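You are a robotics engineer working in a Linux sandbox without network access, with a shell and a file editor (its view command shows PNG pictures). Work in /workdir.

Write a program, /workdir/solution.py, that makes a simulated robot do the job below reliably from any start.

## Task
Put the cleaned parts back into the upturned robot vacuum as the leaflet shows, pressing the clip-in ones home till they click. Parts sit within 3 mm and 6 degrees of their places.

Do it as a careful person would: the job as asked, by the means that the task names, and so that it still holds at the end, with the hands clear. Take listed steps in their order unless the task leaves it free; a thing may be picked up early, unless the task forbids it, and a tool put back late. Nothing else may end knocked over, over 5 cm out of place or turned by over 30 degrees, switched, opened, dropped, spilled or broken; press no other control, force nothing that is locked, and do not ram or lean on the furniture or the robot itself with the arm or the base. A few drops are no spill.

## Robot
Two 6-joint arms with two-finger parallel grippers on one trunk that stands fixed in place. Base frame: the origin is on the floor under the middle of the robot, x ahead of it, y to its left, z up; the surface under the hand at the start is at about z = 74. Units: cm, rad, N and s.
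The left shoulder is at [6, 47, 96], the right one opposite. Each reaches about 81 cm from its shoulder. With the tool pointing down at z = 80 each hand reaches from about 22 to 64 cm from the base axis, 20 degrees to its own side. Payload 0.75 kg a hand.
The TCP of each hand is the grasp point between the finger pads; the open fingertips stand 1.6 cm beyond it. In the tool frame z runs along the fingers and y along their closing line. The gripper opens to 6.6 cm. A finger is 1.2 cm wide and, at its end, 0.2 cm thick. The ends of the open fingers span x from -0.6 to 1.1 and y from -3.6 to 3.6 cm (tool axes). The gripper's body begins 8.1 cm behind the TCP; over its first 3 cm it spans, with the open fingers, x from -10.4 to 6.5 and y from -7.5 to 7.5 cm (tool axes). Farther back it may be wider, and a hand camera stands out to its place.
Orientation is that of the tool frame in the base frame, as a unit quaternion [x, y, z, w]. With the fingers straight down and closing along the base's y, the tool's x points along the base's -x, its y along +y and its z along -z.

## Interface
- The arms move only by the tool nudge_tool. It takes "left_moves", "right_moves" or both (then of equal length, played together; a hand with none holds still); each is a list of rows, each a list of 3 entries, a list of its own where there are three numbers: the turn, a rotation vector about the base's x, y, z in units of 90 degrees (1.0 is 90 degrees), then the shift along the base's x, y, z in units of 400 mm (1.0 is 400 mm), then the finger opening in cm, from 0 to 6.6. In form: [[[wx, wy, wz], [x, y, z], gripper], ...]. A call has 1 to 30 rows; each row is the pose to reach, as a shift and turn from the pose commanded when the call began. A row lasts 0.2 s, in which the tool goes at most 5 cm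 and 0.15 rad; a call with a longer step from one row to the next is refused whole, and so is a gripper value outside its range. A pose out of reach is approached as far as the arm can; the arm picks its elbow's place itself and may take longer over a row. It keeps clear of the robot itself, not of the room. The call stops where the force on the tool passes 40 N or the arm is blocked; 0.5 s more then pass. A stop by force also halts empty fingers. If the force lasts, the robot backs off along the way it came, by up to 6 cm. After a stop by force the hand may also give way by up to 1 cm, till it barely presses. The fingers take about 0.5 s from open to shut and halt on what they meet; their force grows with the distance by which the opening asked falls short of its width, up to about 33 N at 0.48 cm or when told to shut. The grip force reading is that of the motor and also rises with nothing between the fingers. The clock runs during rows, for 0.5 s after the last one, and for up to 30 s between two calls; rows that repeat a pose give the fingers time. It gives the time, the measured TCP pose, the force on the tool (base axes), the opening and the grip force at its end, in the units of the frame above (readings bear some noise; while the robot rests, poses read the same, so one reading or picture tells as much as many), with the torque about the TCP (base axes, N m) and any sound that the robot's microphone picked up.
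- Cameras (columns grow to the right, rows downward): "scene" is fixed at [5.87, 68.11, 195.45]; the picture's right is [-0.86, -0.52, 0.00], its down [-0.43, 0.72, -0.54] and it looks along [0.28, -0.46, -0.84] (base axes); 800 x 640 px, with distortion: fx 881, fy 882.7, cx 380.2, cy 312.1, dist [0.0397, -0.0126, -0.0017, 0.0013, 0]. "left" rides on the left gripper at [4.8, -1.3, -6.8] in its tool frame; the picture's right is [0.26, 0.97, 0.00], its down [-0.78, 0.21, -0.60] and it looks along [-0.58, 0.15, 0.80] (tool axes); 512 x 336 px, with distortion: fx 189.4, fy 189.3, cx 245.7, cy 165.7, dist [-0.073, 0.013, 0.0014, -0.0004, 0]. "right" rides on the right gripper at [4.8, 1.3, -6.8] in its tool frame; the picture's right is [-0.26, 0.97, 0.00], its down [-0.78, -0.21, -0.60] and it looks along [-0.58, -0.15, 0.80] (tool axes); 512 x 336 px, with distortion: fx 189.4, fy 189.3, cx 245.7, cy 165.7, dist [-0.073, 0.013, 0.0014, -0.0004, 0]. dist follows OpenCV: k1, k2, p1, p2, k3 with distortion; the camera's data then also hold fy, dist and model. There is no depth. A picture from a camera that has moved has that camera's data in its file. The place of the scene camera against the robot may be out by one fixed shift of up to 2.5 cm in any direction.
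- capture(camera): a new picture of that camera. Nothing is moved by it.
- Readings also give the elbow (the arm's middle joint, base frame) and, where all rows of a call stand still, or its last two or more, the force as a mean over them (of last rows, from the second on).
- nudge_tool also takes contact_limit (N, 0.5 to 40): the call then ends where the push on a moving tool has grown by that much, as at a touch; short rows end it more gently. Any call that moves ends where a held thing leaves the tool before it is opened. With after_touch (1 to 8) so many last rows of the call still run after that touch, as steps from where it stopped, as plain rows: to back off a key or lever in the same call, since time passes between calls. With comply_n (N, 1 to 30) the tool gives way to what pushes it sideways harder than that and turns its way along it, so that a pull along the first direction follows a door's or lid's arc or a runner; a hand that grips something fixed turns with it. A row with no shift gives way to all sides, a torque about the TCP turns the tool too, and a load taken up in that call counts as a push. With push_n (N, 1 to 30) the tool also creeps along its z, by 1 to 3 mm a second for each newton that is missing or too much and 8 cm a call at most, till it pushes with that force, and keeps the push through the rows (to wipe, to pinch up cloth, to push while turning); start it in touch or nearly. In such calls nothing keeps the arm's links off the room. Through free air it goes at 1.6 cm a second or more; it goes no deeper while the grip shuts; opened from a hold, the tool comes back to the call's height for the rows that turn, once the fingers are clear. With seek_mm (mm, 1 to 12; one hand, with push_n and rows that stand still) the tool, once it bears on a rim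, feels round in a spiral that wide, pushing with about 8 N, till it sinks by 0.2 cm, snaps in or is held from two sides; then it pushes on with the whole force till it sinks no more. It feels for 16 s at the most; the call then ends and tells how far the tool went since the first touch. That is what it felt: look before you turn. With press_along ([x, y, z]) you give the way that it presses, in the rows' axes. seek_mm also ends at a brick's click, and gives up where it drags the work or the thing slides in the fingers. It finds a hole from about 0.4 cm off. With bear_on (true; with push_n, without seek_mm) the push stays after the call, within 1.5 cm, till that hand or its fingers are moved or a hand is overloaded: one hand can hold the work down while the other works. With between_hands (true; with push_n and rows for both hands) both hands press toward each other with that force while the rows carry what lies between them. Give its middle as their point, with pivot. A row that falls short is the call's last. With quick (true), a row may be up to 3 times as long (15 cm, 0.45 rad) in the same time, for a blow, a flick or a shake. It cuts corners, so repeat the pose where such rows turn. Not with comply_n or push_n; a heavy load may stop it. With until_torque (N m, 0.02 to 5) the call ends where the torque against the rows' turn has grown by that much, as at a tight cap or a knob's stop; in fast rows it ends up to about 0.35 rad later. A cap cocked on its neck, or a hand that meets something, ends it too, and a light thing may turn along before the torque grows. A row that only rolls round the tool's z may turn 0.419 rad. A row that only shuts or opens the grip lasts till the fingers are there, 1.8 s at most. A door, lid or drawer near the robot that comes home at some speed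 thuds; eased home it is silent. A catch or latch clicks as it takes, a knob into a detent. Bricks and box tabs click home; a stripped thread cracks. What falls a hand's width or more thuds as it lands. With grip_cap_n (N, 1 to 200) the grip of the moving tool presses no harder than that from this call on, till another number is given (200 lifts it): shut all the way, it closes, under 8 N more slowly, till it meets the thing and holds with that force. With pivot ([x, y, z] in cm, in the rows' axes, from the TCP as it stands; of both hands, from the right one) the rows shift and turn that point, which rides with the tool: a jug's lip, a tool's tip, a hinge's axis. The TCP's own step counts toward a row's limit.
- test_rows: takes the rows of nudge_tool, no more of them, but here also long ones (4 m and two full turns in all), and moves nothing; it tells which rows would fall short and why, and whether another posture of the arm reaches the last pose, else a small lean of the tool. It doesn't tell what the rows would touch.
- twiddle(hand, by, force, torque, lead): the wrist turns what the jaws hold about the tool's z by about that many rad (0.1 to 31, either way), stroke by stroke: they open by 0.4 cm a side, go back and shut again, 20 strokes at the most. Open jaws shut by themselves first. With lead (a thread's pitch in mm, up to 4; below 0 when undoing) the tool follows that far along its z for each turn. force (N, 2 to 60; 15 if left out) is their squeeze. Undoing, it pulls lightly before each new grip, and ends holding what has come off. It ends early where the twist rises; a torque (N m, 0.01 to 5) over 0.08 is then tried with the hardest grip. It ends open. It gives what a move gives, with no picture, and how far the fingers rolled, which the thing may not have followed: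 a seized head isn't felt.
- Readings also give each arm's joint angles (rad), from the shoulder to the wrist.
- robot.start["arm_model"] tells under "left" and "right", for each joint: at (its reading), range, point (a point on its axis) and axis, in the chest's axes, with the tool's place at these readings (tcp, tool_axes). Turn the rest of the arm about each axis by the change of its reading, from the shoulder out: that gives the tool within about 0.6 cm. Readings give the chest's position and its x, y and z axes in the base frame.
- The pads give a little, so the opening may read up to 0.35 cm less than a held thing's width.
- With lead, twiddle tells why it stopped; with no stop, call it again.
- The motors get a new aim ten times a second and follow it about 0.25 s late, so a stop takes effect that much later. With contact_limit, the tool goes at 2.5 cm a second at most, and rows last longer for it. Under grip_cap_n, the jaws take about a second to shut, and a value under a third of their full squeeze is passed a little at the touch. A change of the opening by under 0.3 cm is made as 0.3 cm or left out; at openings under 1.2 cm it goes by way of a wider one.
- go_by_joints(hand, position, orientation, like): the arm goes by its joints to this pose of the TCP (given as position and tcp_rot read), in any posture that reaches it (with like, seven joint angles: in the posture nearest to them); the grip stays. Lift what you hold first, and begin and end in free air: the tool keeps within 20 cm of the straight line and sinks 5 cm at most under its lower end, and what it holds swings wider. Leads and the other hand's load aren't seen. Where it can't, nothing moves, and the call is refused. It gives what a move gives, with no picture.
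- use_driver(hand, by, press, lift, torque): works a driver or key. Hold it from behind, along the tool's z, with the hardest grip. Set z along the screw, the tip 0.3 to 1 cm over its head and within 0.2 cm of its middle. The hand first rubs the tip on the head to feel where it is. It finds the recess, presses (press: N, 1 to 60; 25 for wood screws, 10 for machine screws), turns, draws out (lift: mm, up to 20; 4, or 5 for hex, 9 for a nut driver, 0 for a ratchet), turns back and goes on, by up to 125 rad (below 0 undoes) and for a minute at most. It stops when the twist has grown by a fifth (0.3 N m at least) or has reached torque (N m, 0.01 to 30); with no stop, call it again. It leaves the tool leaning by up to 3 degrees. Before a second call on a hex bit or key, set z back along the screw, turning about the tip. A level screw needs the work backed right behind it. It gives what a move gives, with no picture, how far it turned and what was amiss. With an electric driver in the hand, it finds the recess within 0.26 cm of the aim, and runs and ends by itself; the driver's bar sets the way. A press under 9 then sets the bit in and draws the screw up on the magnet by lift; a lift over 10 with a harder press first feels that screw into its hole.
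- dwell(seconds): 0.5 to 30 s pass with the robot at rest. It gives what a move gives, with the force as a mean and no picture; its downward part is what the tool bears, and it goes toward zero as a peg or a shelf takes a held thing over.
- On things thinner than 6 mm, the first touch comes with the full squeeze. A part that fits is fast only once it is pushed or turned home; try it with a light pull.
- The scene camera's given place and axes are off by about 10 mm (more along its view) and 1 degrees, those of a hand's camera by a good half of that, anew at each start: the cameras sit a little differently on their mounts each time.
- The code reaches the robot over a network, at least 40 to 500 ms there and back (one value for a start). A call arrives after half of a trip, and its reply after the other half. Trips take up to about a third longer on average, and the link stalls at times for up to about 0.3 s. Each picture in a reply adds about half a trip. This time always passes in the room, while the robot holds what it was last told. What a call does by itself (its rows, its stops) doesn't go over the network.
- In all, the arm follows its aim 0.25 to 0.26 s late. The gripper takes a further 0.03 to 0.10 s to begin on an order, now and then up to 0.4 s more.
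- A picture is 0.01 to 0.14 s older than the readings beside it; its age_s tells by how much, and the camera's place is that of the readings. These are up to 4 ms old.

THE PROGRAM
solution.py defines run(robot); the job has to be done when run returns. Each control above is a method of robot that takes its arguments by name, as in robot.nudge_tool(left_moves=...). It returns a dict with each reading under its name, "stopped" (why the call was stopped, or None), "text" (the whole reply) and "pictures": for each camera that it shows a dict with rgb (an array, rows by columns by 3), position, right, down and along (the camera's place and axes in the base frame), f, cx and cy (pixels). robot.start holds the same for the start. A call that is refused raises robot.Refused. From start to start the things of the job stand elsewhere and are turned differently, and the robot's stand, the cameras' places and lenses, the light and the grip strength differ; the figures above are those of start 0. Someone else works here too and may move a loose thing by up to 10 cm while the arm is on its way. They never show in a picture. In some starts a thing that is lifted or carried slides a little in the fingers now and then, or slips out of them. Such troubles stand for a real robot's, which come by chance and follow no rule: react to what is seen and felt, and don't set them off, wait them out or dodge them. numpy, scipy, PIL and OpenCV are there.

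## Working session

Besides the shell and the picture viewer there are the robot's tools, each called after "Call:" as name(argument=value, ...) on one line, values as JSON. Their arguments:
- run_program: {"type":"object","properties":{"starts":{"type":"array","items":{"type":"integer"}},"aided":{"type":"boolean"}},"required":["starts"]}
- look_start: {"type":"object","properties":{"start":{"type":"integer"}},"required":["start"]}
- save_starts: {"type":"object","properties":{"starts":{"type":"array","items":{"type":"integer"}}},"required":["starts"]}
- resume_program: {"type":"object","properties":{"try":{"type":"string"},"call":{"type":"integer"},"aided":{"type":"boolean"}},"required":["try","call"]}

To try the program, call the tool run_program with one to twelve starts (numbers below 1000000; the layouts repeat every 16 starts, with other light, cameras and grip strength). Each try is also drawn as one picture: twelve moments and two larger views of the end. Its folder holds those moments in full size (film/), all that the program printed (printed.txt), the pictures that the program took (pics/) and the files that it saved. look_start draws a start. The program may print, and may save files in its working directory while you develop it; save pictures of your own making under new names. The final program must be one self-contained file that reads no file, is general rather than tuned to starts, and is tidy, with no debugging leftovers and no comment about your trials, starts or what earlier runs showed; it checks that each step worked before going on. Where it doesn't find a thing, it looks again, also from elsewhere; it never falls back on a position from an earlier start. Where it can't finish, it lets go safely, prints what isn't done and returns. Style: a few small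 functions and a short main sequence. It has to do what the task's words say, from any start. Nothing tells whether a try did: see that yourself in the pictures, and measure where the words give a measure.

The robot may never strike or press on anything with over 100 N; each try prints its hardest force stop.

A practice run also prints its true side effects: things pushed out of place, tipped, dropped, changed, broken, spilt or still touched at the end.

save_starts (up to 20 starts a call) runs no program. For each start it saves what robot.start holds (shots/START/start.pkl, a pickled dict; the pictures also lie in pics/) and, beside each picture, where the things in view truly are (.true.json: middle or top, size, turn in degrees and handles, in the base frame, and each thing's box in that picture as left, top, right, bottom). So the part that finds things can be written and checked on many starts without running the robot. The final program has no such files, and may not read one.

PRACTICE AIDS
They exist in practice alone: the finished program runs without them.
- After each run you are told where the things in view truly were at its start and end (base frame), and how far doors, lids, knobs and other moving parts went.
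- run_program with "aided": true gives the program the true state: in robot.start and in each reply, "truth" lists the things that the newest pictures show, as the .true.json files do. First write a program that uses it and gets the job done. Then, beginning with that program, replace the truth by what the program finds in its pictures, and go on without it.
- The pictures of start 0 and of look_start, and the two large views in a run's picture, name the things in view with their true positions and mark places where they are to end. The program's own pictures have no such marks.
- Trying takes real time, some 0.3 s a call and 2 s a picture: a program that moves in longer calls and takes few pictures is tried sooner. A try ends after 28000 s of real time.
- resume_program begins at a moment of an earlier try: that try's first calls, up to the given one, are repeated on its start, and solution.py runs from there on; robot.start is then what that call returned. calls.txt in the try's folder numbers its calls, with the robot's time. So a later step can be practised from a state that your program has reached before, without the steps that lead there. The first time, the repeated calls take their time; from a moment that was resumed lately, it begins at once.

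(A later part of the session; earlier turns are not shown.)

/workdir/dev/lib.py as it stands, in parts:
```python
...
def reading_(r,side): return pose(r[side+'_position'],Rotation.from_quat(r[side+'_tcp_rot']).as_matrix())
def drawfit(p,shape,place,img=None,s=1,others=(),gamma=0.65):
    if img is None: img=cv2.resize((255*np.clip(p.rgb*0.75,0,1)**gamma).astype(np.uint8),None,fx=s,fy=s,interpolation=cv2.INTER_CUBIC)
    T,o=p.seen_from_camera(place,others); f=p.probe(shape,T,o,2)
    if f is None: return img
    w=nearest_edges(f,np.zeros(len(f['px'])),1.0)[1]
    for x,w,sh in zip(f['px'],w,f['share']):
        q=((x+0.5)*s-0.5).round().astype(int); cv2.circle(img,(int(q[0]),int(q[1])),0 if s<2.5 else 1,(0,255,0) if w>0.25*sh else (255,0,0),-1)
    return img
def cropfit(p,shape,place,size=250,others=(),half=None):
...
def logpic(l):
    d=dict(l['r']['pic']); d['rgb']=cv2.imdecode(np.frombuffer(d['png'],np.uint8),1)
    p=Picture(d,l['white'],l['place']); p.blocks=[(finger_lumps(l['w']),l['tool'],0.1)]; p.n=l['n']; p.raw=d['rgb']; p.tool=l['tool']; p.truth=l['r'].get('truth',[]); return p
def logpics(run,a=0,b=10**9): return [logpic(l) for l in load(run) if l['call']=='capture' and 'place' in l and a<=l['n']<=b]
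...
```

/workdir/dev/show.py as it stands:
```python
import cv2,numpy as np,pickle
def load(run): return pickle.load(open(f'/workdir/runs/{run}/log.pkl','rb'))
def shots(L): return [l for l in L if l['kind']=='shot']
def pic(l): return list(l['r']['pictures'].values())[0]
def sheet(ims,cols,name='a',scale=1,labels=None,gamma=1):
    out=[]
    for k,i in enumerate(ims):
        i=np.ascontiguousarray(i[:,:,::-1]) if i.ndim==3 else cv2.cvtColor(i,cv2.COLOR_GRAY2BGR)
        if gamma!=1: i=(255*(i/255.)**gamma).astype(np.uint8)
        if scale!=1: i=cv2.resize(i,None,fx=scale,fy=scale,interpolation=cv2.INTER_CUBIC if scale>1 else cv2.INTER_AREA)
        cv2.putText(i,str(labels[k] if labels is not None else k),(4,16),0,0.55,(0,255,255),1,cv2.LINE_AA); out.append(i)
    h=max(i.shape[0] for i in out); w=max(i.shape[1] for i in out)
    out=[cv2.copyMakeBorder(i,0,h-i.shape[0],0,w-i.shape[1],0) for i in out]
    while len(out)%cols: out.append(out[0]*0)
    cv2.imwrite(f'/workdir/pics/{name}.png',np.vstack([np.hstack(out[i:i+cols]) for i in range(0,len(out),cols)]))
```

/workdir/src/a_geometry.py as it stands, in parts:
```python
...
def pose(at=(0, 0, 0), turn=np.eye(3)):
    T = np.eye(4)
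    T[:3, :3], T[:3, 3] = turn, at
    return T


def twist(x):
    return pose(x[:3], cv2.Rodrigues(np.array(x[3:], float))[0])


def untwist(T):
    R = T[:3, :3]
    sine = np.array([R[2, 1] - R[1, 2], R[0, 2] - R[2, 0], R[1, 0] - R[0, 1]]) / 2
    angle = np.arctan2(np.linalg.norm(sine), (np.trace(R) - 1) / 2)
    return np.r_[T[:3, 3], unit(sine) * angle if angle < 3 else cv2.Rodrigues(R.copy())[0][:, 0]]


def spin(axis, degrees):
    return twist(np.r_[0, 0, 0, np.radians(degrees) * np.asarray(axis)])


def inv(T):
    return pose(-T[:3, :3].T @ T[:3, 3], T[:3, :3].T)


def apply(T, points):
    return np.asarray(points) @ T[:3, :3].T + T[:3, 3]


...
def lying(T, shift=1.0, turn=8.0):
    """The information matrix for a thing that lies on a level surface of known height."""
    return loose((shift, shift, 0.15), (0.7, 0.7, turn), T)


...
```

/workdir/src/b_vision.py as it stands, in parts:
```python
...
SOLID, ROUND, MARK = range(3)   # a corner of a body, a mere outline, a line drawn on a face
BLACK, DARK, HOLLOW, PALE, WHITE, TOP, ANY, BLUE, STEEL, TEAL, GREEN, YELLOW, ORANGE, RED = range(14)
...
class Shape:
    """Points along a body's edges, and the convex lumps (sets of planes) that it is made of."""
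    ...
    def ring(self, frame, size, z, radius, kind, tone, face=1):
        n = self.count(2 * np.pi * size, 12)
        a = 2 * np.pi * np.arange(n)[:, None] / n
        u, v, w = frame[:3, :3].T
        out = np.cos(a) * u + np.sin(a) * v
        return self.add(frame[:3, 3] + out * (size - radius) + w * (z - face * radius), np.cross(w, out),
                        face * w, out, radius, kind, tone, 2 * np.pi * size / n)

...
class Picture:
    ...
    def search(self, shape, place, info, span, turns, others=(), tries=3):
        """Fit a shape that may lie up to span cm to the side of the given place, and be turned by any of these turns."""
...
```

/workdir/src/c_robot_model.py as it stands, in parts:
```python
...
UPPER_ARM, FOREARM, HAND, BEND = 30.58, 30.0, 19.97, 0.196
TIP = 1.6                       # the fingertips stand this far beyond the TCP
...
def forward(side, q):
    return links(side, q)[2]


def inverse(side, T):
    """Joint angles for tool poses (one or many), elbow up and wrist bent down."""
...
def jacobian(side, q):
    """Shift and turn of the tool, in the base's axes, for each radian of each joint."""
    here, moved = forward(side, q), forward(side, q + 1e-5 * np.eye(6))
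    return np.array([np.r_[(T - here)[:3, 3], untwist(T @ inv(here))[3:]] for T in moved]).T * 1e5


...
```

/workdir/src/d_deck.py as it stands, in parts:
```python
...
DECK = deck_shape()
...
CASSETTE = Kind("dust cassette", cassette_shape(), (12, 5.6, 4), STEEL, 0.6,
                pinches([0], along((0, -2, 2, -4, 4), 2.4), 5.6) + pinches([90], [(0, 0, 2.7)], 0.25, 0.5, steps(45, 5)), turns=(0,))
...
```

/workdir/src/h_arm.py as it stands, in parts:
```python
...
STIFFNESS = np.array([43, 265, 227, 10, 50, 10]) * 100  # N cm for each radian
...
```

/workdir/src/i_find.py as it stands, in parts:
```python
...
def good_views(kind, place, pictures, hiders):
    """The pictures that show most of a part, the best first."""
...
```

```bash
cd /workdir/dev
cat >> lib.py <<'E'
KINDS={k.name:k for k in globals().copy().values() if isinstance(k,Kind)}
def overlay(run,ns,cols=2,s=1.5,name='a',L=None,draw=True):
    L=L or load(run); ims=[]; lab=[]
    for l in L:
        if l['n'] in ns and l['call']=='capture' and 'place' in l:
            p=logpic(l); img=drawfit(p,Shape().ring(pose(),.01,0,0,MARK,ANY),pose((0,0,-999)),s=s); fits=l.get('fits',[]) if draw else []
            for nm,T in fits:
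                oth=[(KINDS[n].shape,U,0.1) for n,U in fits if n!='deck'] if nm=='deck' else []
                img=drawfit(p,DECK if nm=='deck' else KINDS[nm].shape,T,img,s=s,others=oth)
            ims.append(img); lab.append(l['n'])
    sheet(ims,cols,name,labels=lab)
E
cat > q.py <<'E'
from lib import *
overlay('011_start1',[251,258,274,316,326,373],2,1.5)
E
python3 q.py
```

```text
(no output)
```

View /workdir/pics/a.png

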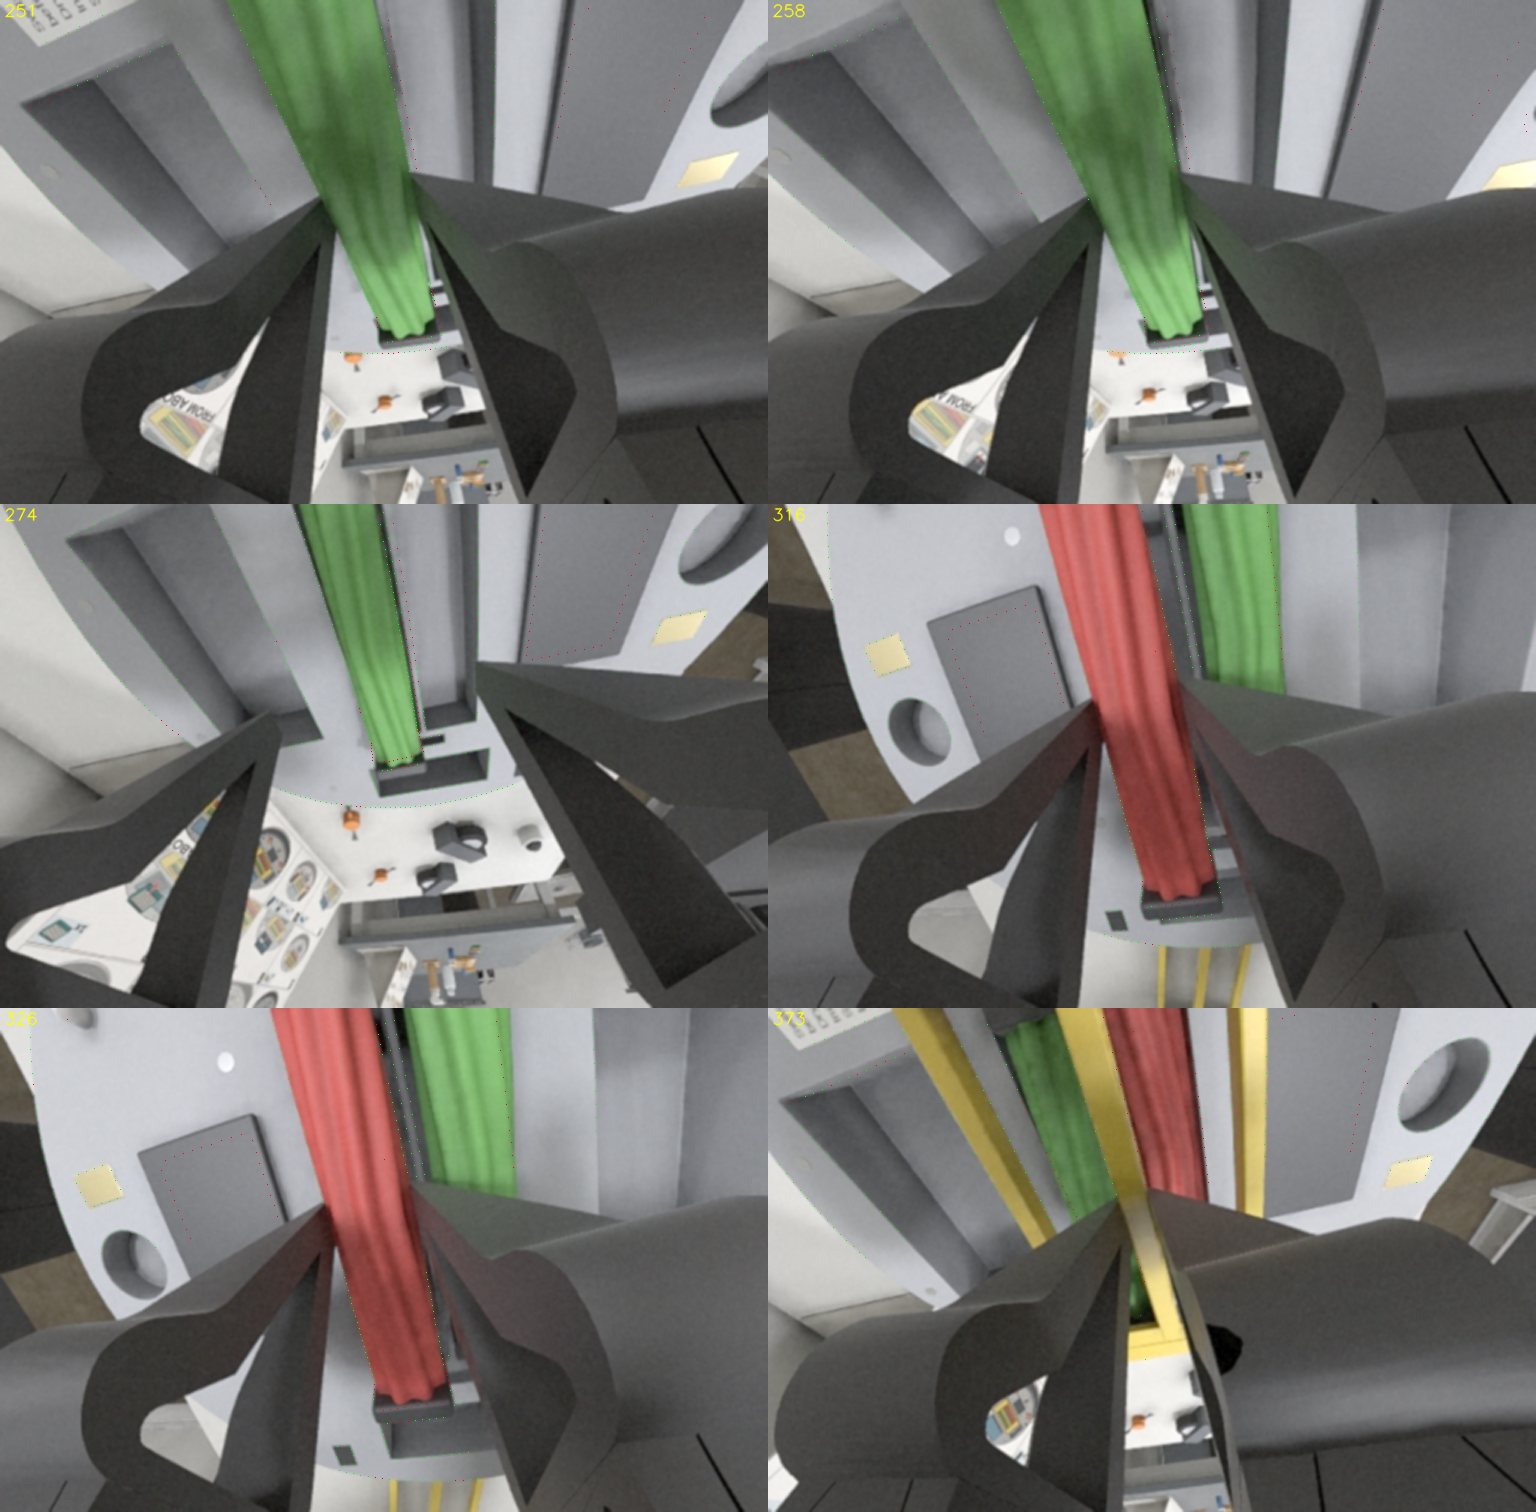

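```bash
cd /workdir/dev; cat > q.py <<'E'
from lib import *
L=load('011_start1'); by={l['n']:l for l in L}
def show(a,b):
    prev=None
    for n in range(a-1,b+1):
        l=by[n]
        if l['call']=='capture': print(n,'cap'); continue
        s=l['side']; r=l['r']; tip=apply(l['tool'],TIP*Z); mv=np.array(l['args'][s+'_moves'][-1][1])*40
        if prev is not None: print(n,'cmd',mv.round(2),'moved',(tip-prev).round(2),'z %.2f'%tip[2],'F',r[s+'_ft_force'],'slack',np.degrees(l['slack']).round(1))
        prev=tip
    print()
show(115,124);show(136,140);show(153,164);show(192,206);show(259,270);show(286,291)
E
python3 q.py
```

```text
114 cap
116 cmd [-0.07  0.11 -0.25] moved [-0.08  0.13 -0.46] z 82.10 F [4.9, -6.7, -0.7] slack [-0.3 -0.4  0.3  0.1 -0.1 -0.2]
117 cmd [-0.01 -0.19  0.23] moved [-0.07  0.11 -0.04] z 82.05 F [-5.7, 7.7, -1.8] slack [-0.1 -0.1 -0.2 -0.1  0.1  0.2]
118 cmd [ 0.17 -0.01 -0.08] moved [ 0.07 -0.12  0.23] z 82.28 F [-7.3, 9.0, -1.4] slack [-0.3  0.2 -0.3  0.   0.1  0.1]
119 cmd [-0.07 -0.08  0.13] moved [ 0.02 -0.02  0.13] z 82.41 F [-7.1, 9.6, -0.7] slack [-0.2  0.2 -0.3 -0.1  0.1  0.2]
120 cmd [-0.13  0.07 -0.28] moved [ 0.11 -0.1   0.06] z 82.48 F [-2.3, 1.6, -0.5] slack [-0.1 -0.   0.2  0.  -0.1  0. ]
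121 cmd [ 0.   0.  -0.3] moved [ 0.08 -0.04 -0.11] z 82.37 F [2.2, -4.2, 0.4] slack [-0.1 -0.5  0.2  0.1 -0.1 -0.2]
122 cmd [ 0.   0.  -0.3] moved [ 0.02 -0.05 -0.09] z 82.28 F [-0.9, 0.9, 1.4] slack [-0.1  0.4 -0.2  0.1  0.1  0.1]
123 cmd [0.   0.   0.68] moved [-0.11  0.15 -0.09] z 82.20 F [-0.9, 0.9, -1.1] slack [-0.1 -0.1 -0.2 -0.1  0.1  0. ]
124 cmd [ 0.05 -0.04  1.8 ] moved [-0.15  0.14  0.75] z 82.95 F [1.8, -2.6, -3.2] slack [-0.1 -0.3 -0.2 -0.1  0.1  0.1]

135 cap
137 cmd [-0.37 -0.15 -0.54] moved [ 0.19 -0.21 -0.04] z 82.23 F [-0.3, 1.2, 0.6] slack [ 0.1  0.4 -0.6  0.1 -0.2 -0.1]
138 cmd [ 0.18  0.1  -0.28] moved [ 0.01 -0.03 -0.12] z 82.11 F [0.8, 0.0, 1.3] slack [-0.2  0.3  0.2  0.1 -0.2 -0.1]
139 cmd [ 0.   0.  -0.3] moved [ 0.02 -0.04 -0.2 ] z 81.91 F [0.9, -1.7, 1.2] slack [-0.2  0.4  0.2  0.  -0.2 -0.1]
140 cmd [ 0.   0.  -0.3] moved [-0.01  0.06 -0.5 ] z 81.41 F [0.4, -3.0, 0.5] slack [-0.1  0.4  0.2  0.  -0.2 -0.1]

153 cmd [0.3  0.32 0.41] moved [0.07 0.1  0.43] z 82.65 F [-4.2, -4.4, -0.5] slack [ 0.1  0.2 -0.4 -0.   0.1 -0. ]
154 cmd [ 0.12 -0.01 -0.43] moved [0.09 0.13 0.02] z 82.67 F [-3.4, -4.0, 1.5] slack [ 0.   0.3 -0.4 -0.1 -0.1 -0.1]
155 cmd [ 0.   0.  -0.3] moved [ 0.09  0.06 -0.12] z 82.55 F [-3.4, -4.8, 1.1] slack [ 0.   0.3  0.2 -0.1 -0.1  0. ]
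156 cmd [0.   0.   0.44] moved [-0.12 -0.08 -0.01] z 82.54 F [-3.7, -3.7, 0.1] slack [-0.  -0.1  0.1 -0.1  0.1 -0. ]
157 cmd [-0.16 -0.18 -0.53] moved [-0.01 -0.    0.01] z 82.55 F [-2.8, -3.2, 0.5] slack [-0.   0.3  0.2 -0.   0.1 -0. ]
158 cmd [-0.16 -0.17 -0.53] moved [-0.02  0.05 -0.23] z 82.32 F [1.3, 0.5, 2.4] slack [ 0.   0.4  0.2  0.1 -0.1 -0. ]
159 cmd [-0.15 -0.18 -0.53] moved [-0.2  -0.25 -0.6 ] z 81.72 F [0.8, 1.1, 1.8] slack [ 0.   0.4  0.2  0.1 -0.1 -0. ]
160 cmd [-0.15 -0.18 -0.52] moved [-0.16 -0.2  -0.59] z 81.13 F [-0.5, 0.3, 1.2] slack [ 0.   0.4 -0.2  0.1  0.1  0. ]
161 cmd [-0.15 -0.18 -0.52] moved [-0.06 -0.13 -0.42] z 80.71 F [0.4, -0.2, 2.0] slack [ 0.   0.4  0.2  0.   0.  -0. ]
162 cmd [-0.15 -0.18 -0.51] moved [-0.14 -0.14 -0.33] z 80.38 F [1.1, 0.4, 6.0] slack [-0.   0.3  0.2  0.1 -0.1 -0. ]
163 cmd [-0.16 -0.18 -0.51] moved [0. 0. 0.] z 80.38 F [-0.7, -1.0, 8.0] slack [ 0.   0.3  0.2  0.1 -0.1 -0. ]
164 cmd [-0.16 -0.18 -0.51] moved [-0.    0.   -0.01] z 80.38 F [-0.1, -1.9, 12.3] slack [ 0.   0.3  0.2 -0.   0.1  0. ]

191 cap
193 cmd [0.01 0.08 0.22] moved [ 0.01  0.04 -0.01] z 81.57 F [7.4, -11.2, -1.4] slack [-0.2 -0.3  0.4  0.1 -0.1 -0.1]
194 cmd [0.   0.05 0.26] moved [0.03 0.17 0.03] z 81.60 F [7.3, -10.3, -1.4] slack [-0.1 -0.3  0.3  0.1  0.1  0.1]
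195 cmd [ 0.21 -0.24 -0.06] moved [-0.02  0.1   0.23] z 81.82 F [-5.2, 8.4, -0.7] slack [-0.1  0.3 -0.5  0.1  0.1  0. ]
196 cmd [-0.14 -0.35 -0.1 ] moved [ 0.26 -0.32  0.57] z 82.39 F [-7.5, 11.0, 1.2] slack [ 0.2  0.5 -0.5 -0.1  0.1  0. ]
197 cmd [-0.38  0.19 -0.19] moved [-0.21  0.1  -0.73] z 81.66 F [5.4, -7.4, 0.4] slack [ 0.2 -0.4  0.5  0.1 -0.1 -0. ]
198 cmd [-0.03 -0.04 -0.1 ] moved [-0.01 -0.01 -0.01] z 81.65 F [4.8, -4.6, 0.0] slack [ 0.2 -0.4  0.5  0.1  0.  -0.1]
199 cmd [-0.06  0.02 -0.63] moved [ 0.01 -0.03 -0.31] z 81.34 F [6.1, -6.0, 3.2] slack [ 0.2  0.   0.5  0.1 -0.1 -0.1]
200 cmd [-0.03 -0.   -0.14] moved [ 0.   -0.02  0.  ] z 81.34 F [4.6, -4.8, 3.0] slack [ 0.2  0.   0.5  0.1  0.  -0. ]
201 cmd [ 0.05  0.07 -0.15] moved [ 0.01 -0.02 -0.01] z 81.33 F [4.0, -3.8, 5.0] slack [ 0.1  0.1  0.5  0.1 -0.1 -0. ]
202 cmd [ 0.06  0.07 -0.02] moved [-0.    0.01  0.  ] z 81.33 F [6.1, -5.7, 5.0] slack [ 0.   0.1  0.5  0.1 -0.  -0. ]
203 cmd [ 0.   0.  -0.2] moved [ 0. -0.  0.] z 81.34 F [5.6, -4.7, 6.2] slack [ 0.1 -0.4  0.5  0.1 -0.1 -0.1]
204 cmd [ 0.   0.  -0.2] moved [ 0.   -0.01  0.  ] z 81.34 F [4.3, -4.3, 6.9] slack [ 0.  -0.1  0.5  0.1 -0.1 -0.1]
205 cmd [ 0.   0.  -0.2] moved [-0.  0. -0.] z 81.34 F [4.0, -1.5, 9.6] slack [ 0.1 -0.   0.5  0.1  0.  -0.1]
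206 cmd [0.   0.   0.69] moved [-0.    0.01 -0.  ] z 81.34 F [1.6, -1.4, 3.2] slack [ 0.1 -0.3  0.2 -0.   0.   0.1]

258 cap
260 cmd [-0.24  0.3  -0.01] moved [-0.2   0.35 -0.02] z 82.26 F [-8.0, -6.2, -0.3] slack [ 0.2  0.4 -0.5 -0.   0.1  0.2]
261 cmd [ 0.24 -0.31  0.17] moved [-0.04 -0.03 -0.  ] z 82.26 F [-6.0, -4.1, -1.3] slack [-0.2  0.2 -0.5  0.   0.  -0.2]
262 cmd [ 0.03 -0.06  0.13] moved [-0.01 -0.03  0.03] z 82.29 F [-4.2, -3.9, -0.5] slack [-0.2  0.1 -0.5  0.   0.1 -0.2]
263 cmd [ 0.02 -0.05 -0.03] moved [ 0.01 -0.    0.01] z 82.30 F [-4.4, -2.3, -1.2] slack [-0.2  0.  -0.3  0.  -0.  -0.2]
264 cmd [-0.23 -0.23 -0.38] moved [ 0.1   0.01 -0.38] z 81.92 F [7.2, 7.0, 2.6] slack [-0.1 -0.3  0.6  0.1 -0.1 -0.2]
265 cmd [-0.05 -0.07 -0.3 ] moved [-0.04 -0.05 -0.2 ] z 81.72 F [1.5, 2.2, 1.4] slack [-0.1 -0.3  0.6  0.1 -0.1 -0.2]
266 cmd [-0.04 -0.06 -0.46] moved [-0.06 -0.04 -0.15] z 81.57 F [4.9, 5.8, 3.7] slack [-0.1 -0.   0.6  0.1 -0.1 -0.1]
267 cmd [ 0.    0.   -0.28] moved [ 0.01  0.   -0.03] z 81.54 F [2.7, 3.0, 3.1] slack [-0.1  0.3  0.6  0.1 -0.1 -0.1]
268 cmd [ 0.    0.   -0.24] moved [ 0.05  0.02 -0.02] z 81.52 F [2.1, 1.8, 4.5] slack [-0.1  0.3  0.6  0.1 -0.1 -0.1]
269 cmd [ 0.    0.   -0.22] moved [ 0.04 -0.01 -0.11] z 81.41 F [1.1, 2.4, 4.8] slack [-0.1  0.4  0.6  0.1 -0.1 -0.1]
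270 cmd [0.   0.   0.68] moved [-0.02 -0.01 -0.01] z 81.40 F [3.9, 3.8, 1.4] slack [-0.1 -0.2  0.3  0.1  0.  -0. ]

286 cmd [-0.41 -0.38 -0.26] moved [-0.34 -0.29 -1.13] z 83.70 F [7.6, 6.2, -1.0] slack [ 0.2 -0.3  0.6 -0.1 -0.1  0.1]
287 cmd [ 0.26  0.08 -0.85] moved [0.17 0.17 0.03] z 83.73 F [-1.2, -2.2, 0.6] slack [ 0.   0.3  0.1 -0.1 -0.1 -0. ]
288 cmd [0.  0.  0.5] moved [-0.11 -0.12  0.03] z 83.76 F [-4.6, -5.5, -1.6] slack [ 0.  -0.1 -0.5 -0.   0.1 -0. ]
289 cmd [-0.19 -0.17 -0.67] moved [-0.1  -0.13 -0.11] z 83.64 F [-8.0, -7.5, -0.6] slack [ 0.   0.4 -0.5  0.1  0.1 -0.1]
290 cmd [-0.19 -0.17 -0.66] moved [-0.05 -0.02 -0.38] z 83.26 F [-2.6, -2.6, 1.1] slack [ 0.   0.4  0.2  0.1 -0.1 -0.1]
291 cmd [-0.19 -0.17 -0.66] moved [-0.21 -0.19 -0.64] z 82.62 F [-3.7, -4.4, 1.9] slack [-0.   0.4  0.2  0.1  0.1 -0.1]
```

```bash
cd /workdir/dev; cat > q.py <<'E'
from lib import *
import matplotlib
E
python3 -c "import matplotlib" 2>&1; cat > q.py <<'E'
from lib import *
L=load('011_start1')
rows={'left':[],'right':[]}; prev={}
for l in L:
    if l['call']!='nudge_tool' or 'q' not in l: continue
    s=l['side']; r=l['r']; q=l['q']; J=jacobian(s,q)
    W=np.r_[r[s+'_ft_force'],np.array(r[s+'_torque'])*100]; tau=-J.T@W/100
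    mv=l['args'][s+'_moves'][-1]
    if s in prev:
        q0,t0,sl0=prev[s]; B=forward(s,q0+sl0); T=pose(B[:3,3]+np.array(mv[1])*40,twist(np.r_[0,0,0,np.array(mv[0])*np.pi/2])[:3,:3]@B[:3,:3])
        dc=inverse(s,T)-(q0+sl0)
        rows[s].append((l['n'],dc,q-q0,tau,tau-t0,np.abs(mv[0]).max()<1e-6,q,l['slack']))
    prev[s]=(q,tau,l['slack'])
for s in rows:
    R=[r for r in rows[s] if r[5] and np.abs(r[1]).max()<0.03]
    print(s,len(R))
    for j in range(6):
        x=np.array([r[1][j]-r[2][j] for r in R]); y=np.array([r[4][j] for r in R]); k=np.sum(x*y)/np.sum(x*x); k2=np.sum(y*y)/np.sum(x*y)
        pos=np.array([r[3][j] for r in R if r[2][j]>np.radians(.08) and abs(r[3][1])<4]); neg=np.array([r[3][j] for r in R if r[2][j]<-np.radians(.08) and abs(r[3][1])<4])
        print(j,'K %.0f..%.0f res(deg) %.3f of %.3f'%(k,k2,np.degrees(np.std(x-y/k2)),np.degrees(np.std(x))),'pos %.2f±%.2f (%d) neg %.2f±%.2f (%d)'%(pos.mean(),pos.std(),len(pos),neg.mean(),neg.std(),len(neg)))
for r in rows['left']:
    if 115<=r[0]<=124 or 192<=r[0]<=200: print(r[0],'dc',np.degrees(r[1][:3]).round(2),'dq',np.degrees(r[2][:3]).round(2),'tau/K',np.degrees(r[3]*100/STIFFNESS)[:3].round(2),'slack',np.degrees(r[7][:3]).round(2))
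E
python3 q.py
```

```text
Traceback (most recent call last):
  File "<string>", line 1, in <module>
    import matplotlib
ModuleNotFoundError: No module named 'matplotlib'
left 56
0 K 0..147 res(deg) 7.413 of 7.413 pos 0.23±0.35 (3) neg -0.06±0.41 (6)
1 K 1..142 res(deg) 5.210 of 5.228 pos -0.40±0.94 (18) neg 0.71±1.20 (6)
2 K 1..408 res(deg) 3.682 of 3.686 pos 1.13±1.16 (17) neg -1.32±1.79 (21)
3 K -1..-568 res(deg) 0.412 of 0.412 pos -0.01±0.16 (15) neg 0.17±0.08 (5)
4 K -0..-4519 res(deg) 5.782 of 5.782 pos -0.84±1.41 (23) neg 0.53±0.85 (24)
5 K 0..8 res(deg) 1.958 of 1.984 pos 0.01±0.06 (10) neg -0.05±0.02 (16)
right 82
0 K 1..264 res(deg) 2.013 of 2.016 pos 0.19±0.36 (10) neg -0.30±0.37 (9)
1 K 5..128 res(deg) 2.972 of 3.022 pos 0.24±1.14 (27) neg 2.20±1.32 (6)
2 K -4..-30 res(deg) 5.580 of 6.044 pos 1.21±1.51 (25) neg -1.48±1.62 (15)
3 K 0..15 res(deg) 3.648 of 3.710 pos 0.08±0.11 (5) neg 0.10±0.17 (10)
4 K 4..23 res(deg) 4.567 of 5.044 pos -0.94±0.85 (17) neg 0.10±0.91 (37)
5 K 0..23 res(deg) 13.482 of 13.484 pos 0.05±0.04 (20) neg -0.02±0.07 (13)
115 dc [ 0.   -0.05  0.43] dq [-0.01 -0.    0.03] tau/K [-0.18  0.05  0.11] slack [-0.32 -0.46  0.2 ]
116 dc [-0.01 -0.26  1.01] dq [0.01 0.03 0.8 ] tau/K [0.61 0.11 0.43] slack [-0.33 -0.4   0.26]
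117 dc [ 0.12  0.31 -1.07] dq [-0.06  0.06 -0.08] tau/K [-0.73 -0.5  -0.74] slack [-0.15 -0.14 -0.2 ]
118 dc [-0.13  0.42 -0.66] dq [ 0.04  0.08 -0.58] tau/K [-1.21 -0.5  -0.83] slack [-0.31  0.19 -0.26]
119 dc [ 0.1  -0.02 -0.21] dq [-0.02 -0.04 -0.16] tau/K [-0.86 -0.4  -0.77] slack [-0.19  0.21 -0.26]
120 dc [ 0.06 -0.24  1.01] dq [-0.01 -0.02 -0.01] tau/K [-0.96 -0.15 -0.22] slack [-0.13 -0.01  0.2 ]
121 dc [0.   0.2  0.19] dq [-0.04 -0.19  0.68] tau/K [-0.26  0.16  0.3 ] slack [-0.09 -0.46  0.25]
122 dc [-0.   0.2  0.2] dq [ 0.02  0.33 -0.5 ] tau/K [-0.27  0.14  0.03] slack [-0.11  0.35 -0.25]
123 dc [ 0.   -0.45 -0.45] dq [-0.03  0.02  0.03] tau/K [-0.24 -0.18 -0.17] slack [-0.08 -0.11 -0.19]
124 dc [-0.   -1.16 -1.17] dq [ 0.02 -0.01 -1.66] tau/K [ 0.02 -0.37 -0.11] slack [-0.1  -0.29 -0.25]
192 dc [-0.05 -0.3   0.2 ] dq [-0.05  0.01  0.02] tau/K [0.61 0.43 0.91] slack [-0.16 -0.29  0.32]
193 dc [-0.06 -0.34  0.22] dq [-0.03 -0.13  0.29] tau/K [0.57 0.22 0.76] slack [-0.16 -0.29  0.38]
194 dc [-0.03 -0.31  0.09] dq [-0.11 -0.05 -0.05] tau/K [0.9  0.18 0.69] slack [-0.08 -0.29  0.32]
195 dc [-0.03  1.05 -1.94] dq [-0.05  0.05 -0.65] tau/K [ 0.   -0.37 -0.68] slack [-0.06  0.29 -0.53]
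196 dc [ 0.32  0.74 -1.24] dq [ 0.04  0.21 -1.38] tau/K [-0.59 -0.17 -0.69] slack [ 0.16  0.47 -0.53]
197 dc [ 0.2  -1.09  2.51] dq [ 0.16 -0.07  1.52] tau/K [0.62 0.3  0.59] slack [ 0.16 -0.41  0.51]
198 dc [ 0.05  0.1  -0.01] dq [ 0.01  0.07 -0.13] tau/K [1.36 0.18 0.4 ] slack [ 0.16 -0.37  0.45]
199 dc [0.03 0.3  0.66] dq [-0.01 -0.09  0.87] tau/K [1.78 0.65 0.79] slack [0.16 0.01 0.51]
200 dc [0.03 0.05 0.18] dq [ 0.02  0.05 -0.09] tau/K [1.18 0.57 0.65] slack [0.16 0.01 0.45]
```

```bash
cd /workdir/dev; cat > q.py <<'E'
from lib import *
D=[]
for run in ['011_start1']:
  prev={}
  for l in load(run):
    if l['call']!='nudge_tool': continue
    s='left' if 'left_moves' in l['args'] else 'right'
    if 'q' not in l: prev.pop(s,None); continue
    r=l['r']; q=l['q']; J=jacobian(s,q); F=np.array(r[s+'_ft_force']); M=np.array(r[s+'_torque'])*100
    qr=np.delete(r[s+'_joint angles'],2)
    mv=l['args'][s+'_moves'][-1]
    if s in prev:
        q0,F0,sl0,qr0,M0=prev[s]; B=forward(s,q0+sl0); T=pose(B[:3,3]+np.array(mv[1])*40,twist(np.r_[0,0,0,np.array(mv[0])*np.pi/2])[:3,:3]@B[:3,:3])
        dc=inverse(s,T)-(q0+sl0)
        D.append(dict(n=l['n'],s=s,dc=dc,dq=qr-qr0,dq2=q-q0,F=F,F0=F0,M=M,M0=M0,J=J,q=q,pure=np.abs(mv[0]).max()<1e-6,sl0=sl0,sl=l['slack']))
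    prev[s]=(q,F,l['slack'],qr,M)
import pickle; pickle.dump(D,open('/tmp/D.pkl','wb'))
for s in ('left','right'):
  R=[d for d in D if d['s']==s and d['pure'] and np.abs(d['dc']).max()<0.04 and np.abs(d['dq']).max()<0.04 and abs(d['F'][2])<6 and abs(d['F0'][2])<6]
  print(s,len(R),'enc vs pos',np.degrees(np.std([d['dq']-d['dq2'] for d in R],axis=0)))
  for nm in ('tcp','wrist'):
    def Jm(d):
        J=d['J'].copy()
        if nm=='wrist': J[:3]+=np.cross(J[3:].T,-HAND*forward(s,d['q'])[:3,2]).T
        return J[:3]
    for j in range(3):
        x=np.array([d['dc'][j]-d['dq'][j] for d in R]); y=np.array([-(Jm(d).T@(d['F']-d['F0']))[j]/100 for d in R]); t=np.array([-(Jm(d).T@d['F'])[j]/100 for d in R]); m=np.array([d['dq'][j] for d in R]); k=np.sum(x*y)/np.sum(x*x)
        a=np.radians(.15)
        print(nm,j,'K %.0f corr %.2f'%(k,np.corrcoef(x,y)[0,1]),'pos %.2f±%.2f (%d) neg %.2f±%.2f (%d)'%(t[m>a].mean(),t[m>a].std(),(m>a).sum(),t[m<-a].mean(),t[m<-a].std(),(m<-a).sum()))
for d in D:
    if 115<=d['n']<=124 or 192<=d['n']<=200: print(d['n'],'dc',np.degrees(d['dc']).round(1),'dq',np.degrees(d['dq']).round(1),'tau',(-d['J'][:3].T@d['F']/100)[:3].round(1),d['M'].round())
E
python3 q.py 2>&1 | grep -v -i warn
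```

```text
  print(nm,j,'K %.0f corr %.2f'%(k,np.corrcoef(x,y)[0,1]),'pos %.2f±%.2f (%d) neg %.2f±%.2f (%d)'%(t[m>a].mean(),t[m>a].std(),(m>a).sum(),t[m<-a].mean(),t[m<-a].std(),(m<-a).sum()))
  ret = ret.dtype.type(ret / rcount)
  ret = _var(a, axis=axis, dtype=dtype, out=out, ddof=ddof,
  arrmean = um.true_divide(arrmean, div, out=arrmean,
  ret = ret.dtype.type(ret / rcount)
left 54 enc vs pos [0.044 0.073 0.203 0.033 0.136 0.075]
tcp 0 K 47 corr 0.30 pos 0.14±0.35 (2) neg -0.31±0.47 (5)
tcp 1 K -40 corr -0.17 pos -0.38±0.78 (12) neg nan±nan (0)
tcp 2 K 158 corr 0.81 pos 2.05±1.12 (9) neg -2.76±0.45 (13)
wrist 0 K 23 corr 0.20 pos 0.32±0.00 (2) neg -0.08±0.22 (5)
wrist 1 K 92 corr 0.62 pos 0.70±0.40 (12) neg nan±nan (0)
wrist 2 K 49 corr 0.71 pos 0.73±0.61 (9) neg -0.82±0.18 (13)
right 67 enc vs pos [0.054 0.053 0.147 0.022 0.119 0.059]
tcp 0 K 51 corr 0.46 pos 0.23±0.37 (9) neg -0.35±0.39 (8)
tcp 1 K -8 corr -0.05 pos 0.24±0.94 (22) neg 3.61±0.00 (1)
tcp 2 K 215 corr 0.82 pos 1.80±1.25 (16) neg -2.62±0.33 (7)
wrist 0 K 53 corr 0.50 pos 0.28±0.35 (9) neg -0.29±0.34 (8)
wrist 1 K 106 corr 0.68 pos 0.88±0.25 (22) neg 2.14±0.00 (1)
wrist 2 K 86 corr 0.75 pos 1.05±0.63 (16) neg -0.79±0.15 (7)
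115 dc [ 0.  -0.1  0.4  0.1 -0.4 -0.1] dq [-0.1  0.   0.   0.  -0.1  0. ] tau [-0.2  0.3  0.5] [6. 4. 3.]
116 dc [-0.  -0.3  1.   0.1 -0.7 -0.3] dq [ 0.   0.   0.9  0.1 -0.7 -0.3] tau [0.4 0.6 1.8] [10.  2.  2.]
117 dc [ 0.1  0.3 -1.1 -0.2  0.7  0.4] dq [0.  0.  0.  0.1 0.4 0. ] tau [-0.5 -2.4 -3. ] [-4. -2. -1.]
118 dc [-0.1  0.4 -0.7 -0.   0.3 -0. ] dq [ 0.   0.  -0.4 -0.1  0.2  0. ] tau [-1.  -2.3 -3.3] [ 2. -5.  7.]
119 dc [ 0.1 -0.  -0.2 -0.1  0.2  0.2] dq [ 0.   0.  -0.3  0.   0.2  0. ] tau [-0.7 -1.9 -3.1] [-6. -3.  3.]
120 dc [ 0.1 -0.2  1.   0.1 -0.7 -0.2] dq [ 0.   0.   0.   0.  -0.4  0. ] tau [-0.7 -0.6 -0.8] [4. 2. 0.]
121 dc [ 0.   0.2  0.2  0.1 -0.4 -0.1] dq [ 0.   0.   0.2  0.1 -0.6  0. ] tau [-0.2  0.8  1.3] [9. 5. 1.]
122 dc [-0.   0.2  0.2  0.1 -0.4 -0.1] dq [ 0.   0.1  0.1  0.  -0.1  0. ] tau [-0.2  0.7  0.2] [ 8.  1. -1.]
123 dc [ 0.  -0.4 -0.4 -0.2  0.9  0.3] dq [0.  0.  0.  0.  0.5 0. ] tau [-0.2 -0.9 -0.7] [-2. -4.  1.]
124 dc [-0.  -1.2 -1.2 -0.4  1.9  0.8] dq [ 0.   0.  -1.7 -0.4  2.6  0.7] tau [ 0.1 -1.7 -0.4] [  5.  -1. -10.]
192 dc [-0.1 -0.3  0.2  0.   0.1 -0. ] dq [ 0.  -0.1  0.3  0.2 -0.2  0. ] tau [0.3 1.9 3.6] [-8.  3. 11.]
193 dc [-0.1 -0.3  0.2  0.   0.1 -0. ] dq [ 0.  -0.1  0.1  0.   0.   0. ] tau [0.3 0.9 2.9] [-15.  -3.  10.]
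194 dc [-0.  -0.3  0.1 -0.   0.2  0. ] dq [-0.2  0.   0.   0.   0.4  0. ] tau [0.6 0.8 2.7] [-9.  4. 12.]
195 dc [-0.   1.  -1.9 -0.1  0.9  0.3] dq [ 0.   0.  -0.5 -0.1  0.9  0. ] tau [-0.  -1.7 -2.7] [-3.  1.  4.]
196 dc [ 0.3  0.7 -1.2 -0.2  0.4  0.5] dq [ 0.   0.2 -1.4 -0.3  0.5  0.1] tau [-0.4 -0.9 -2.8] [-9.  0. -2.]
197 dc [ 0.2 -1.1  2.5  0.1 -1.4 -0.2] dq [ 0.1  0.   1.4  0.  -1.3  0. ] tau [0.5 1.5 2.4] [ 7.  2. -2.]
198 dc [ 0.   0.1 -0.  -0.  -0.1  0. ] dq [0.  0.  0.1 0.  0.  0. ] tau [1.1 0.9 1.6] [-1.  6. -7.]
199 dc [ 0.   0.3  0.7  0.1 -0.9 -0.3] dq [ 0.1 -0.1  0.6  0.2 -1.   0. ] tau [1.3 3.2 3.3] [ 9. 12.  0.]
200 dc [ 0.   0.   0.2  0.  -0.2 -0. ] dq [ 0.   0.   0.1  0.  -0.1  0. ] tau [0.9 2.8 2.7] [11. 11. -3.]
```

```bash
cd /workdir/dev; cat > q.py <<'E'
from lib import *
E=[]
for l in load('011_start1'):
    if l['call']!='nudge_tool': continue
    s='left' if 'left_moves' in l['args'] else 'right'; r=l['r']
    qr=np.delete(r[s+'_joint angles'],2); A=forward(s,qr); B=reading_(r,s)
    e=np.r_[(B-A)[:3,3],np.degrees(untwist(B@inv(A))[3:])]; E.append(e)
    if 118<=l['n']<=124: print(l['n'],e.round(2),qr, r['chest position'],np.array(r['chest axes'])[2,:2])
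print(np.mean(E,0),np.std(E,0))
for l in load('011_start1'):
    if l['call']=='nudge_tool' and 118<=l['n']<=124: print(l['r']['right_position'],l['r']['right_tcp_rot'],l['r']['right_joint angles'])
E
python3 q.py 2>&1 | grep -v -i warn
```

```text
118 [-0.03 -0.05 -0.04  0.03  0.11  0.03] [0.937 0.977 0.794 0.312 1.075 2.384] [-0.01, 0.0, 96.02] [0. 0.]
119 [-0.02 -0.02 -0.06 -0.07  0.11 -0.05] [0.937 0.977 0.789 0.312 1.079 2.384] [-0.01, 0.0, 96.02] [0. 0.]
120 [-0.02 -0.02 -0.04  0.05  0.06 -0.03] [0.937 0.977 0.789 0.312 1.072 2.384] [-0.01, 0.0, 96.02] [0. 0.]
121 [-0.03  0.06 -0.12  0.28  0.13 -0.04] [0.937 0.977 0.792 0.314 1.061 2.384] [-0.01, 0.0, 96.02] [0. 0.]
122 [ 0.   -0.02 -0.02  0.   -0.08  0.04] [0.937 0.979 0.794 0.314 1.059 2.384] [-0.01, 0.0, 96.02] [0. 0.]
123 [ 0.03  0.   -0.05  0.04 -0.02  0.02] [0.937 0.979 0.794 0.314 1.068 2.384] [-0.01, 0.0, 96.02] [0. 0.]
124 [ 0.01 -0.01 -0.07  0.08  0.04  0.03] [0.937 0.979 0.764 0.307 1.114 2.396] [-0.01, 0.0, 96.02] [0. 0.]
[ 0.     0.005 -0.003  0.015 -0.01  -0.009] [0.031 0.03  0.039 0.074 0.071 0.078]
[32.63, -48.36, 99.06] [-0.027, 0.999, -0.023, 0.003] [-0.016, -0.279, 0.0, 2.101, -0.049, 1.312, -0.059]
[32.63, -48.36, 99.06] [-0.027, 0.999, -0.023, 0.003] [-0.016, -0.279, 0.0, 2.101, -0.049, 1.312, -0.059]
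[32.63, -48.37, 99.06] [-0.027, 0.999, -0.023, 0.003] [-0.016, -0.279, 0.0, 2.101, -0.049, 1.312, -0.059]
[32.63, -48.37, 99.06] [-0.027, 0.999, -0.023, 0.003] [-0.016, -0.279, 0.0, 2.101, -0.049, 1.312, -0.059]
[32.63, -48.37, 99.06] [-0.027, 0.999, -0.023, 0.003] [-0.016, -0.279, 0.0, 2.101, -0.049, 1.312, -0.059]
[32.61, -48.37, 99.08] [-0.027, 0.999, -0.023, 0.003] [-0.016, -0.279, 0.0, 2.101, -0.049, 1.312, -0.059]
[32.61, -48.37, 99.09] [-0.027, 0.999, -0.023, 0.003] [-0.016, -0.281, 0.0, 2.101, -0.049, 1.312, -0.059]
```

```bash
cd /workdir/dev; cat > q.py <<'E'
from lib import *
import pickle
D=pickle.load(open('/tmp/D.pkl','rb'))
def Jw(d):
    J=d['J'].copy(); J[:3]+=np.cross(J[3:].T,-HAND*forward(d['s'],d['q'])[:3,2]).T; return J[:3]
def test(play,tf,blend,mode,thr=0.12,verbose=False):
    play=np.radians(play); E=[]; sl={}
    for d in D:
        s=d['s']; s0=sl.get(s,np.zeros(6))
        if mode=='old': s0=d['sl0']
        pull=s0+d['dc']; pred=pull-np.clip(pull,-play,play)
        small=d['pure'] and np.abs(d['dc']).max()<0.05 and np.abs(d['dq']).max()<0.05 and abs(d['F'][2])<3.5 and abs(d['F0'][2])<3.5
        if small: E.append(np.r_[d['J'][:3]@(pred-d['dq']),np.degrees(pred-d['dq'])])
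        m=d['dq']; new=np.clip(pull-m,-play,play)
        big=np.abs(m).max()>0.06
        if big: new=np.where(np.abs(d['sl'])>1e-4,np.sign(d['sl'])*play,0)
        else: new=np.where(np.abs(m)>np.radians(thr),np.sign(m)*play,new)
        tau=-(Jw(d).T@d['F'])[:3]/100; f=np.clip(tau/tf,-1,1)*play[:3]
        free=big|(np.abs(m[:3])<=np.radians(thr))
        new[:3]=np.where(free,new[:3]+np.array(blend)*(f-new[:3]),new[:3]); sl[s]=new
    E=np.array(E); return np.sqrt((E**2).mean(0)).round(3),len(E)
P=[0.33,0.7,0.5,0.2,0.12,0.2]
print('old',test(P,[.3,.8,.8],0,'old'))
print('enc',test(P,[.3,.8,.8],0,'new'))
print('enc1',test(P,[.3,.8,.8],0,'new',0.05))
for b in (.3,.6,1): print(b,test(P,np.array([.3,.8,.8]),[b/2,b,b],'new'))
for P in ([0.33,0.5,0.5,0.2,0.12,0.2],[0.33,0.5,0.6,0.2,0.2,0.2],[0.4,0.6,0.7,0.15,0.16,0.25],[0.25,0.4,0.55,0.1,0.16,0.15]):
    print(P,test(P,np.array([.3,.8,.8]),0,'new')[0],test(P,np.array([.3,.8,.8]),[.2,.5,.5],'new')[0])
E
python3 q.py 2>&1 | grep -v -i warn
```

```text
old (array([0.13 , 0.139, 0.198, 0.155, 0.202, 0.239, 0.099, 0.157, 0.172]), 113)
enc (array([0.105, 0.134, 0.153, 0.152, 0.165, 0.196, 0.1  , 0.142, 0.155]), 113)
enc1 (array([0.112, 0.134, 0.155, 0.157, 0.163, 0.199, 0.097, 0.144, 0.151]), 113)
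0.3 (array([0.111, 0.128, 0.156, 0.152, 0.149, 0.191, 0.1  , 0.142, 0.155]), 113)
0.6 (array([0.115, 0.127, 0.158, 0.153, 0.149, 0.193, 0.1  , 0.142, 0.155]), 113)
1 (array([0.12 , 0.127, 0.166, 0.154, 0.156, 0.197, 0.1  , 0.142, 0.155]), 113)
[0.33, 0.5, 0.5, 0.2, 0.12, 0.2] [0.107 0.134 0.165 0.152 0.165 0.196 0.1   0.142 0.155] [0.113 0.127 0.152 0.152 0.139 0.192 0.1   0.142 0.155]
[0.33, 0.5, 0.6, 0.2, 0.2, 0.2] [0.111 0.136 0.168 0.152 0.165 0.211 0.1   0.167 0.155] [0.115 0.128 0.151 0.152 0.139 0.197 0.1   0.167 0.155]
[0.4, 0.6, 0.7, 0.15, 0.16, 0.25] [0.127 0.153 0.166 0.169 0.163 0.245 0.095 0.152 0.151] [0.124 0.143 0.154 0.168 0.142 0.221 0.095 0.152 0.151]
[0.25, 0.4, 0.55, 0.1, 0.16, 0.15] [0.111 0.125 0.167 0.144 0.167 0.201 0.09  0.152 0.168] [0.115 0.117 0.149 0.144 0.143 0.192 0.09  0.152 0.168]
```

```bash
cd /workdir/dev; cat > q.py <<'E'
from lib import *
ims=[]
for run in ['011_start1','010_start3']:
    P=logpics(run); tr=None
    for p in P:
        for t in p.truth:
            if t['name']=='dust cassette' and tr is None: tr=t
    T=pose(tr['centre'][:2]+[74.])@spin(Z,tr['yaw'])
    V=good_views(CASSETTE,T,P,[])
    for p in V:
        f=p.search(CASSETTE.shape,T,lying(T),1.5,(-3,0,3)); print(run,p.n,round(f.quality,2),untwist(inv(T)@f.place).round(2))
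        ims.append(cropfit(p,CASSETTE.shape,f.place,400))
sheet(ims,3)
E
python3 q.py 2>&1 | grep -v -i warn
```

```text
011_start1 92 0.4 [-0.11 -0.08 -0.03  0.   -0.   -0.01]
011_start1 90 0.49 [-0.26  0.07 -0.1  -0.    0.   -0.02]
011_start1 82 0.59 [-0.34 -0.17 -0.14 -0.02 -0.   -0.  ]
010_start3 92 0.36 [-0.45  0.2  -0.25  0.   -0.    0.01]
010_start3 82 0.39 [-0.42  0.01 -0.95 -0.02 -0.    0.01]
010_start3 9 0.49 [ 0.35  0.62 -0.3   0.   -0.01  0.01]
```

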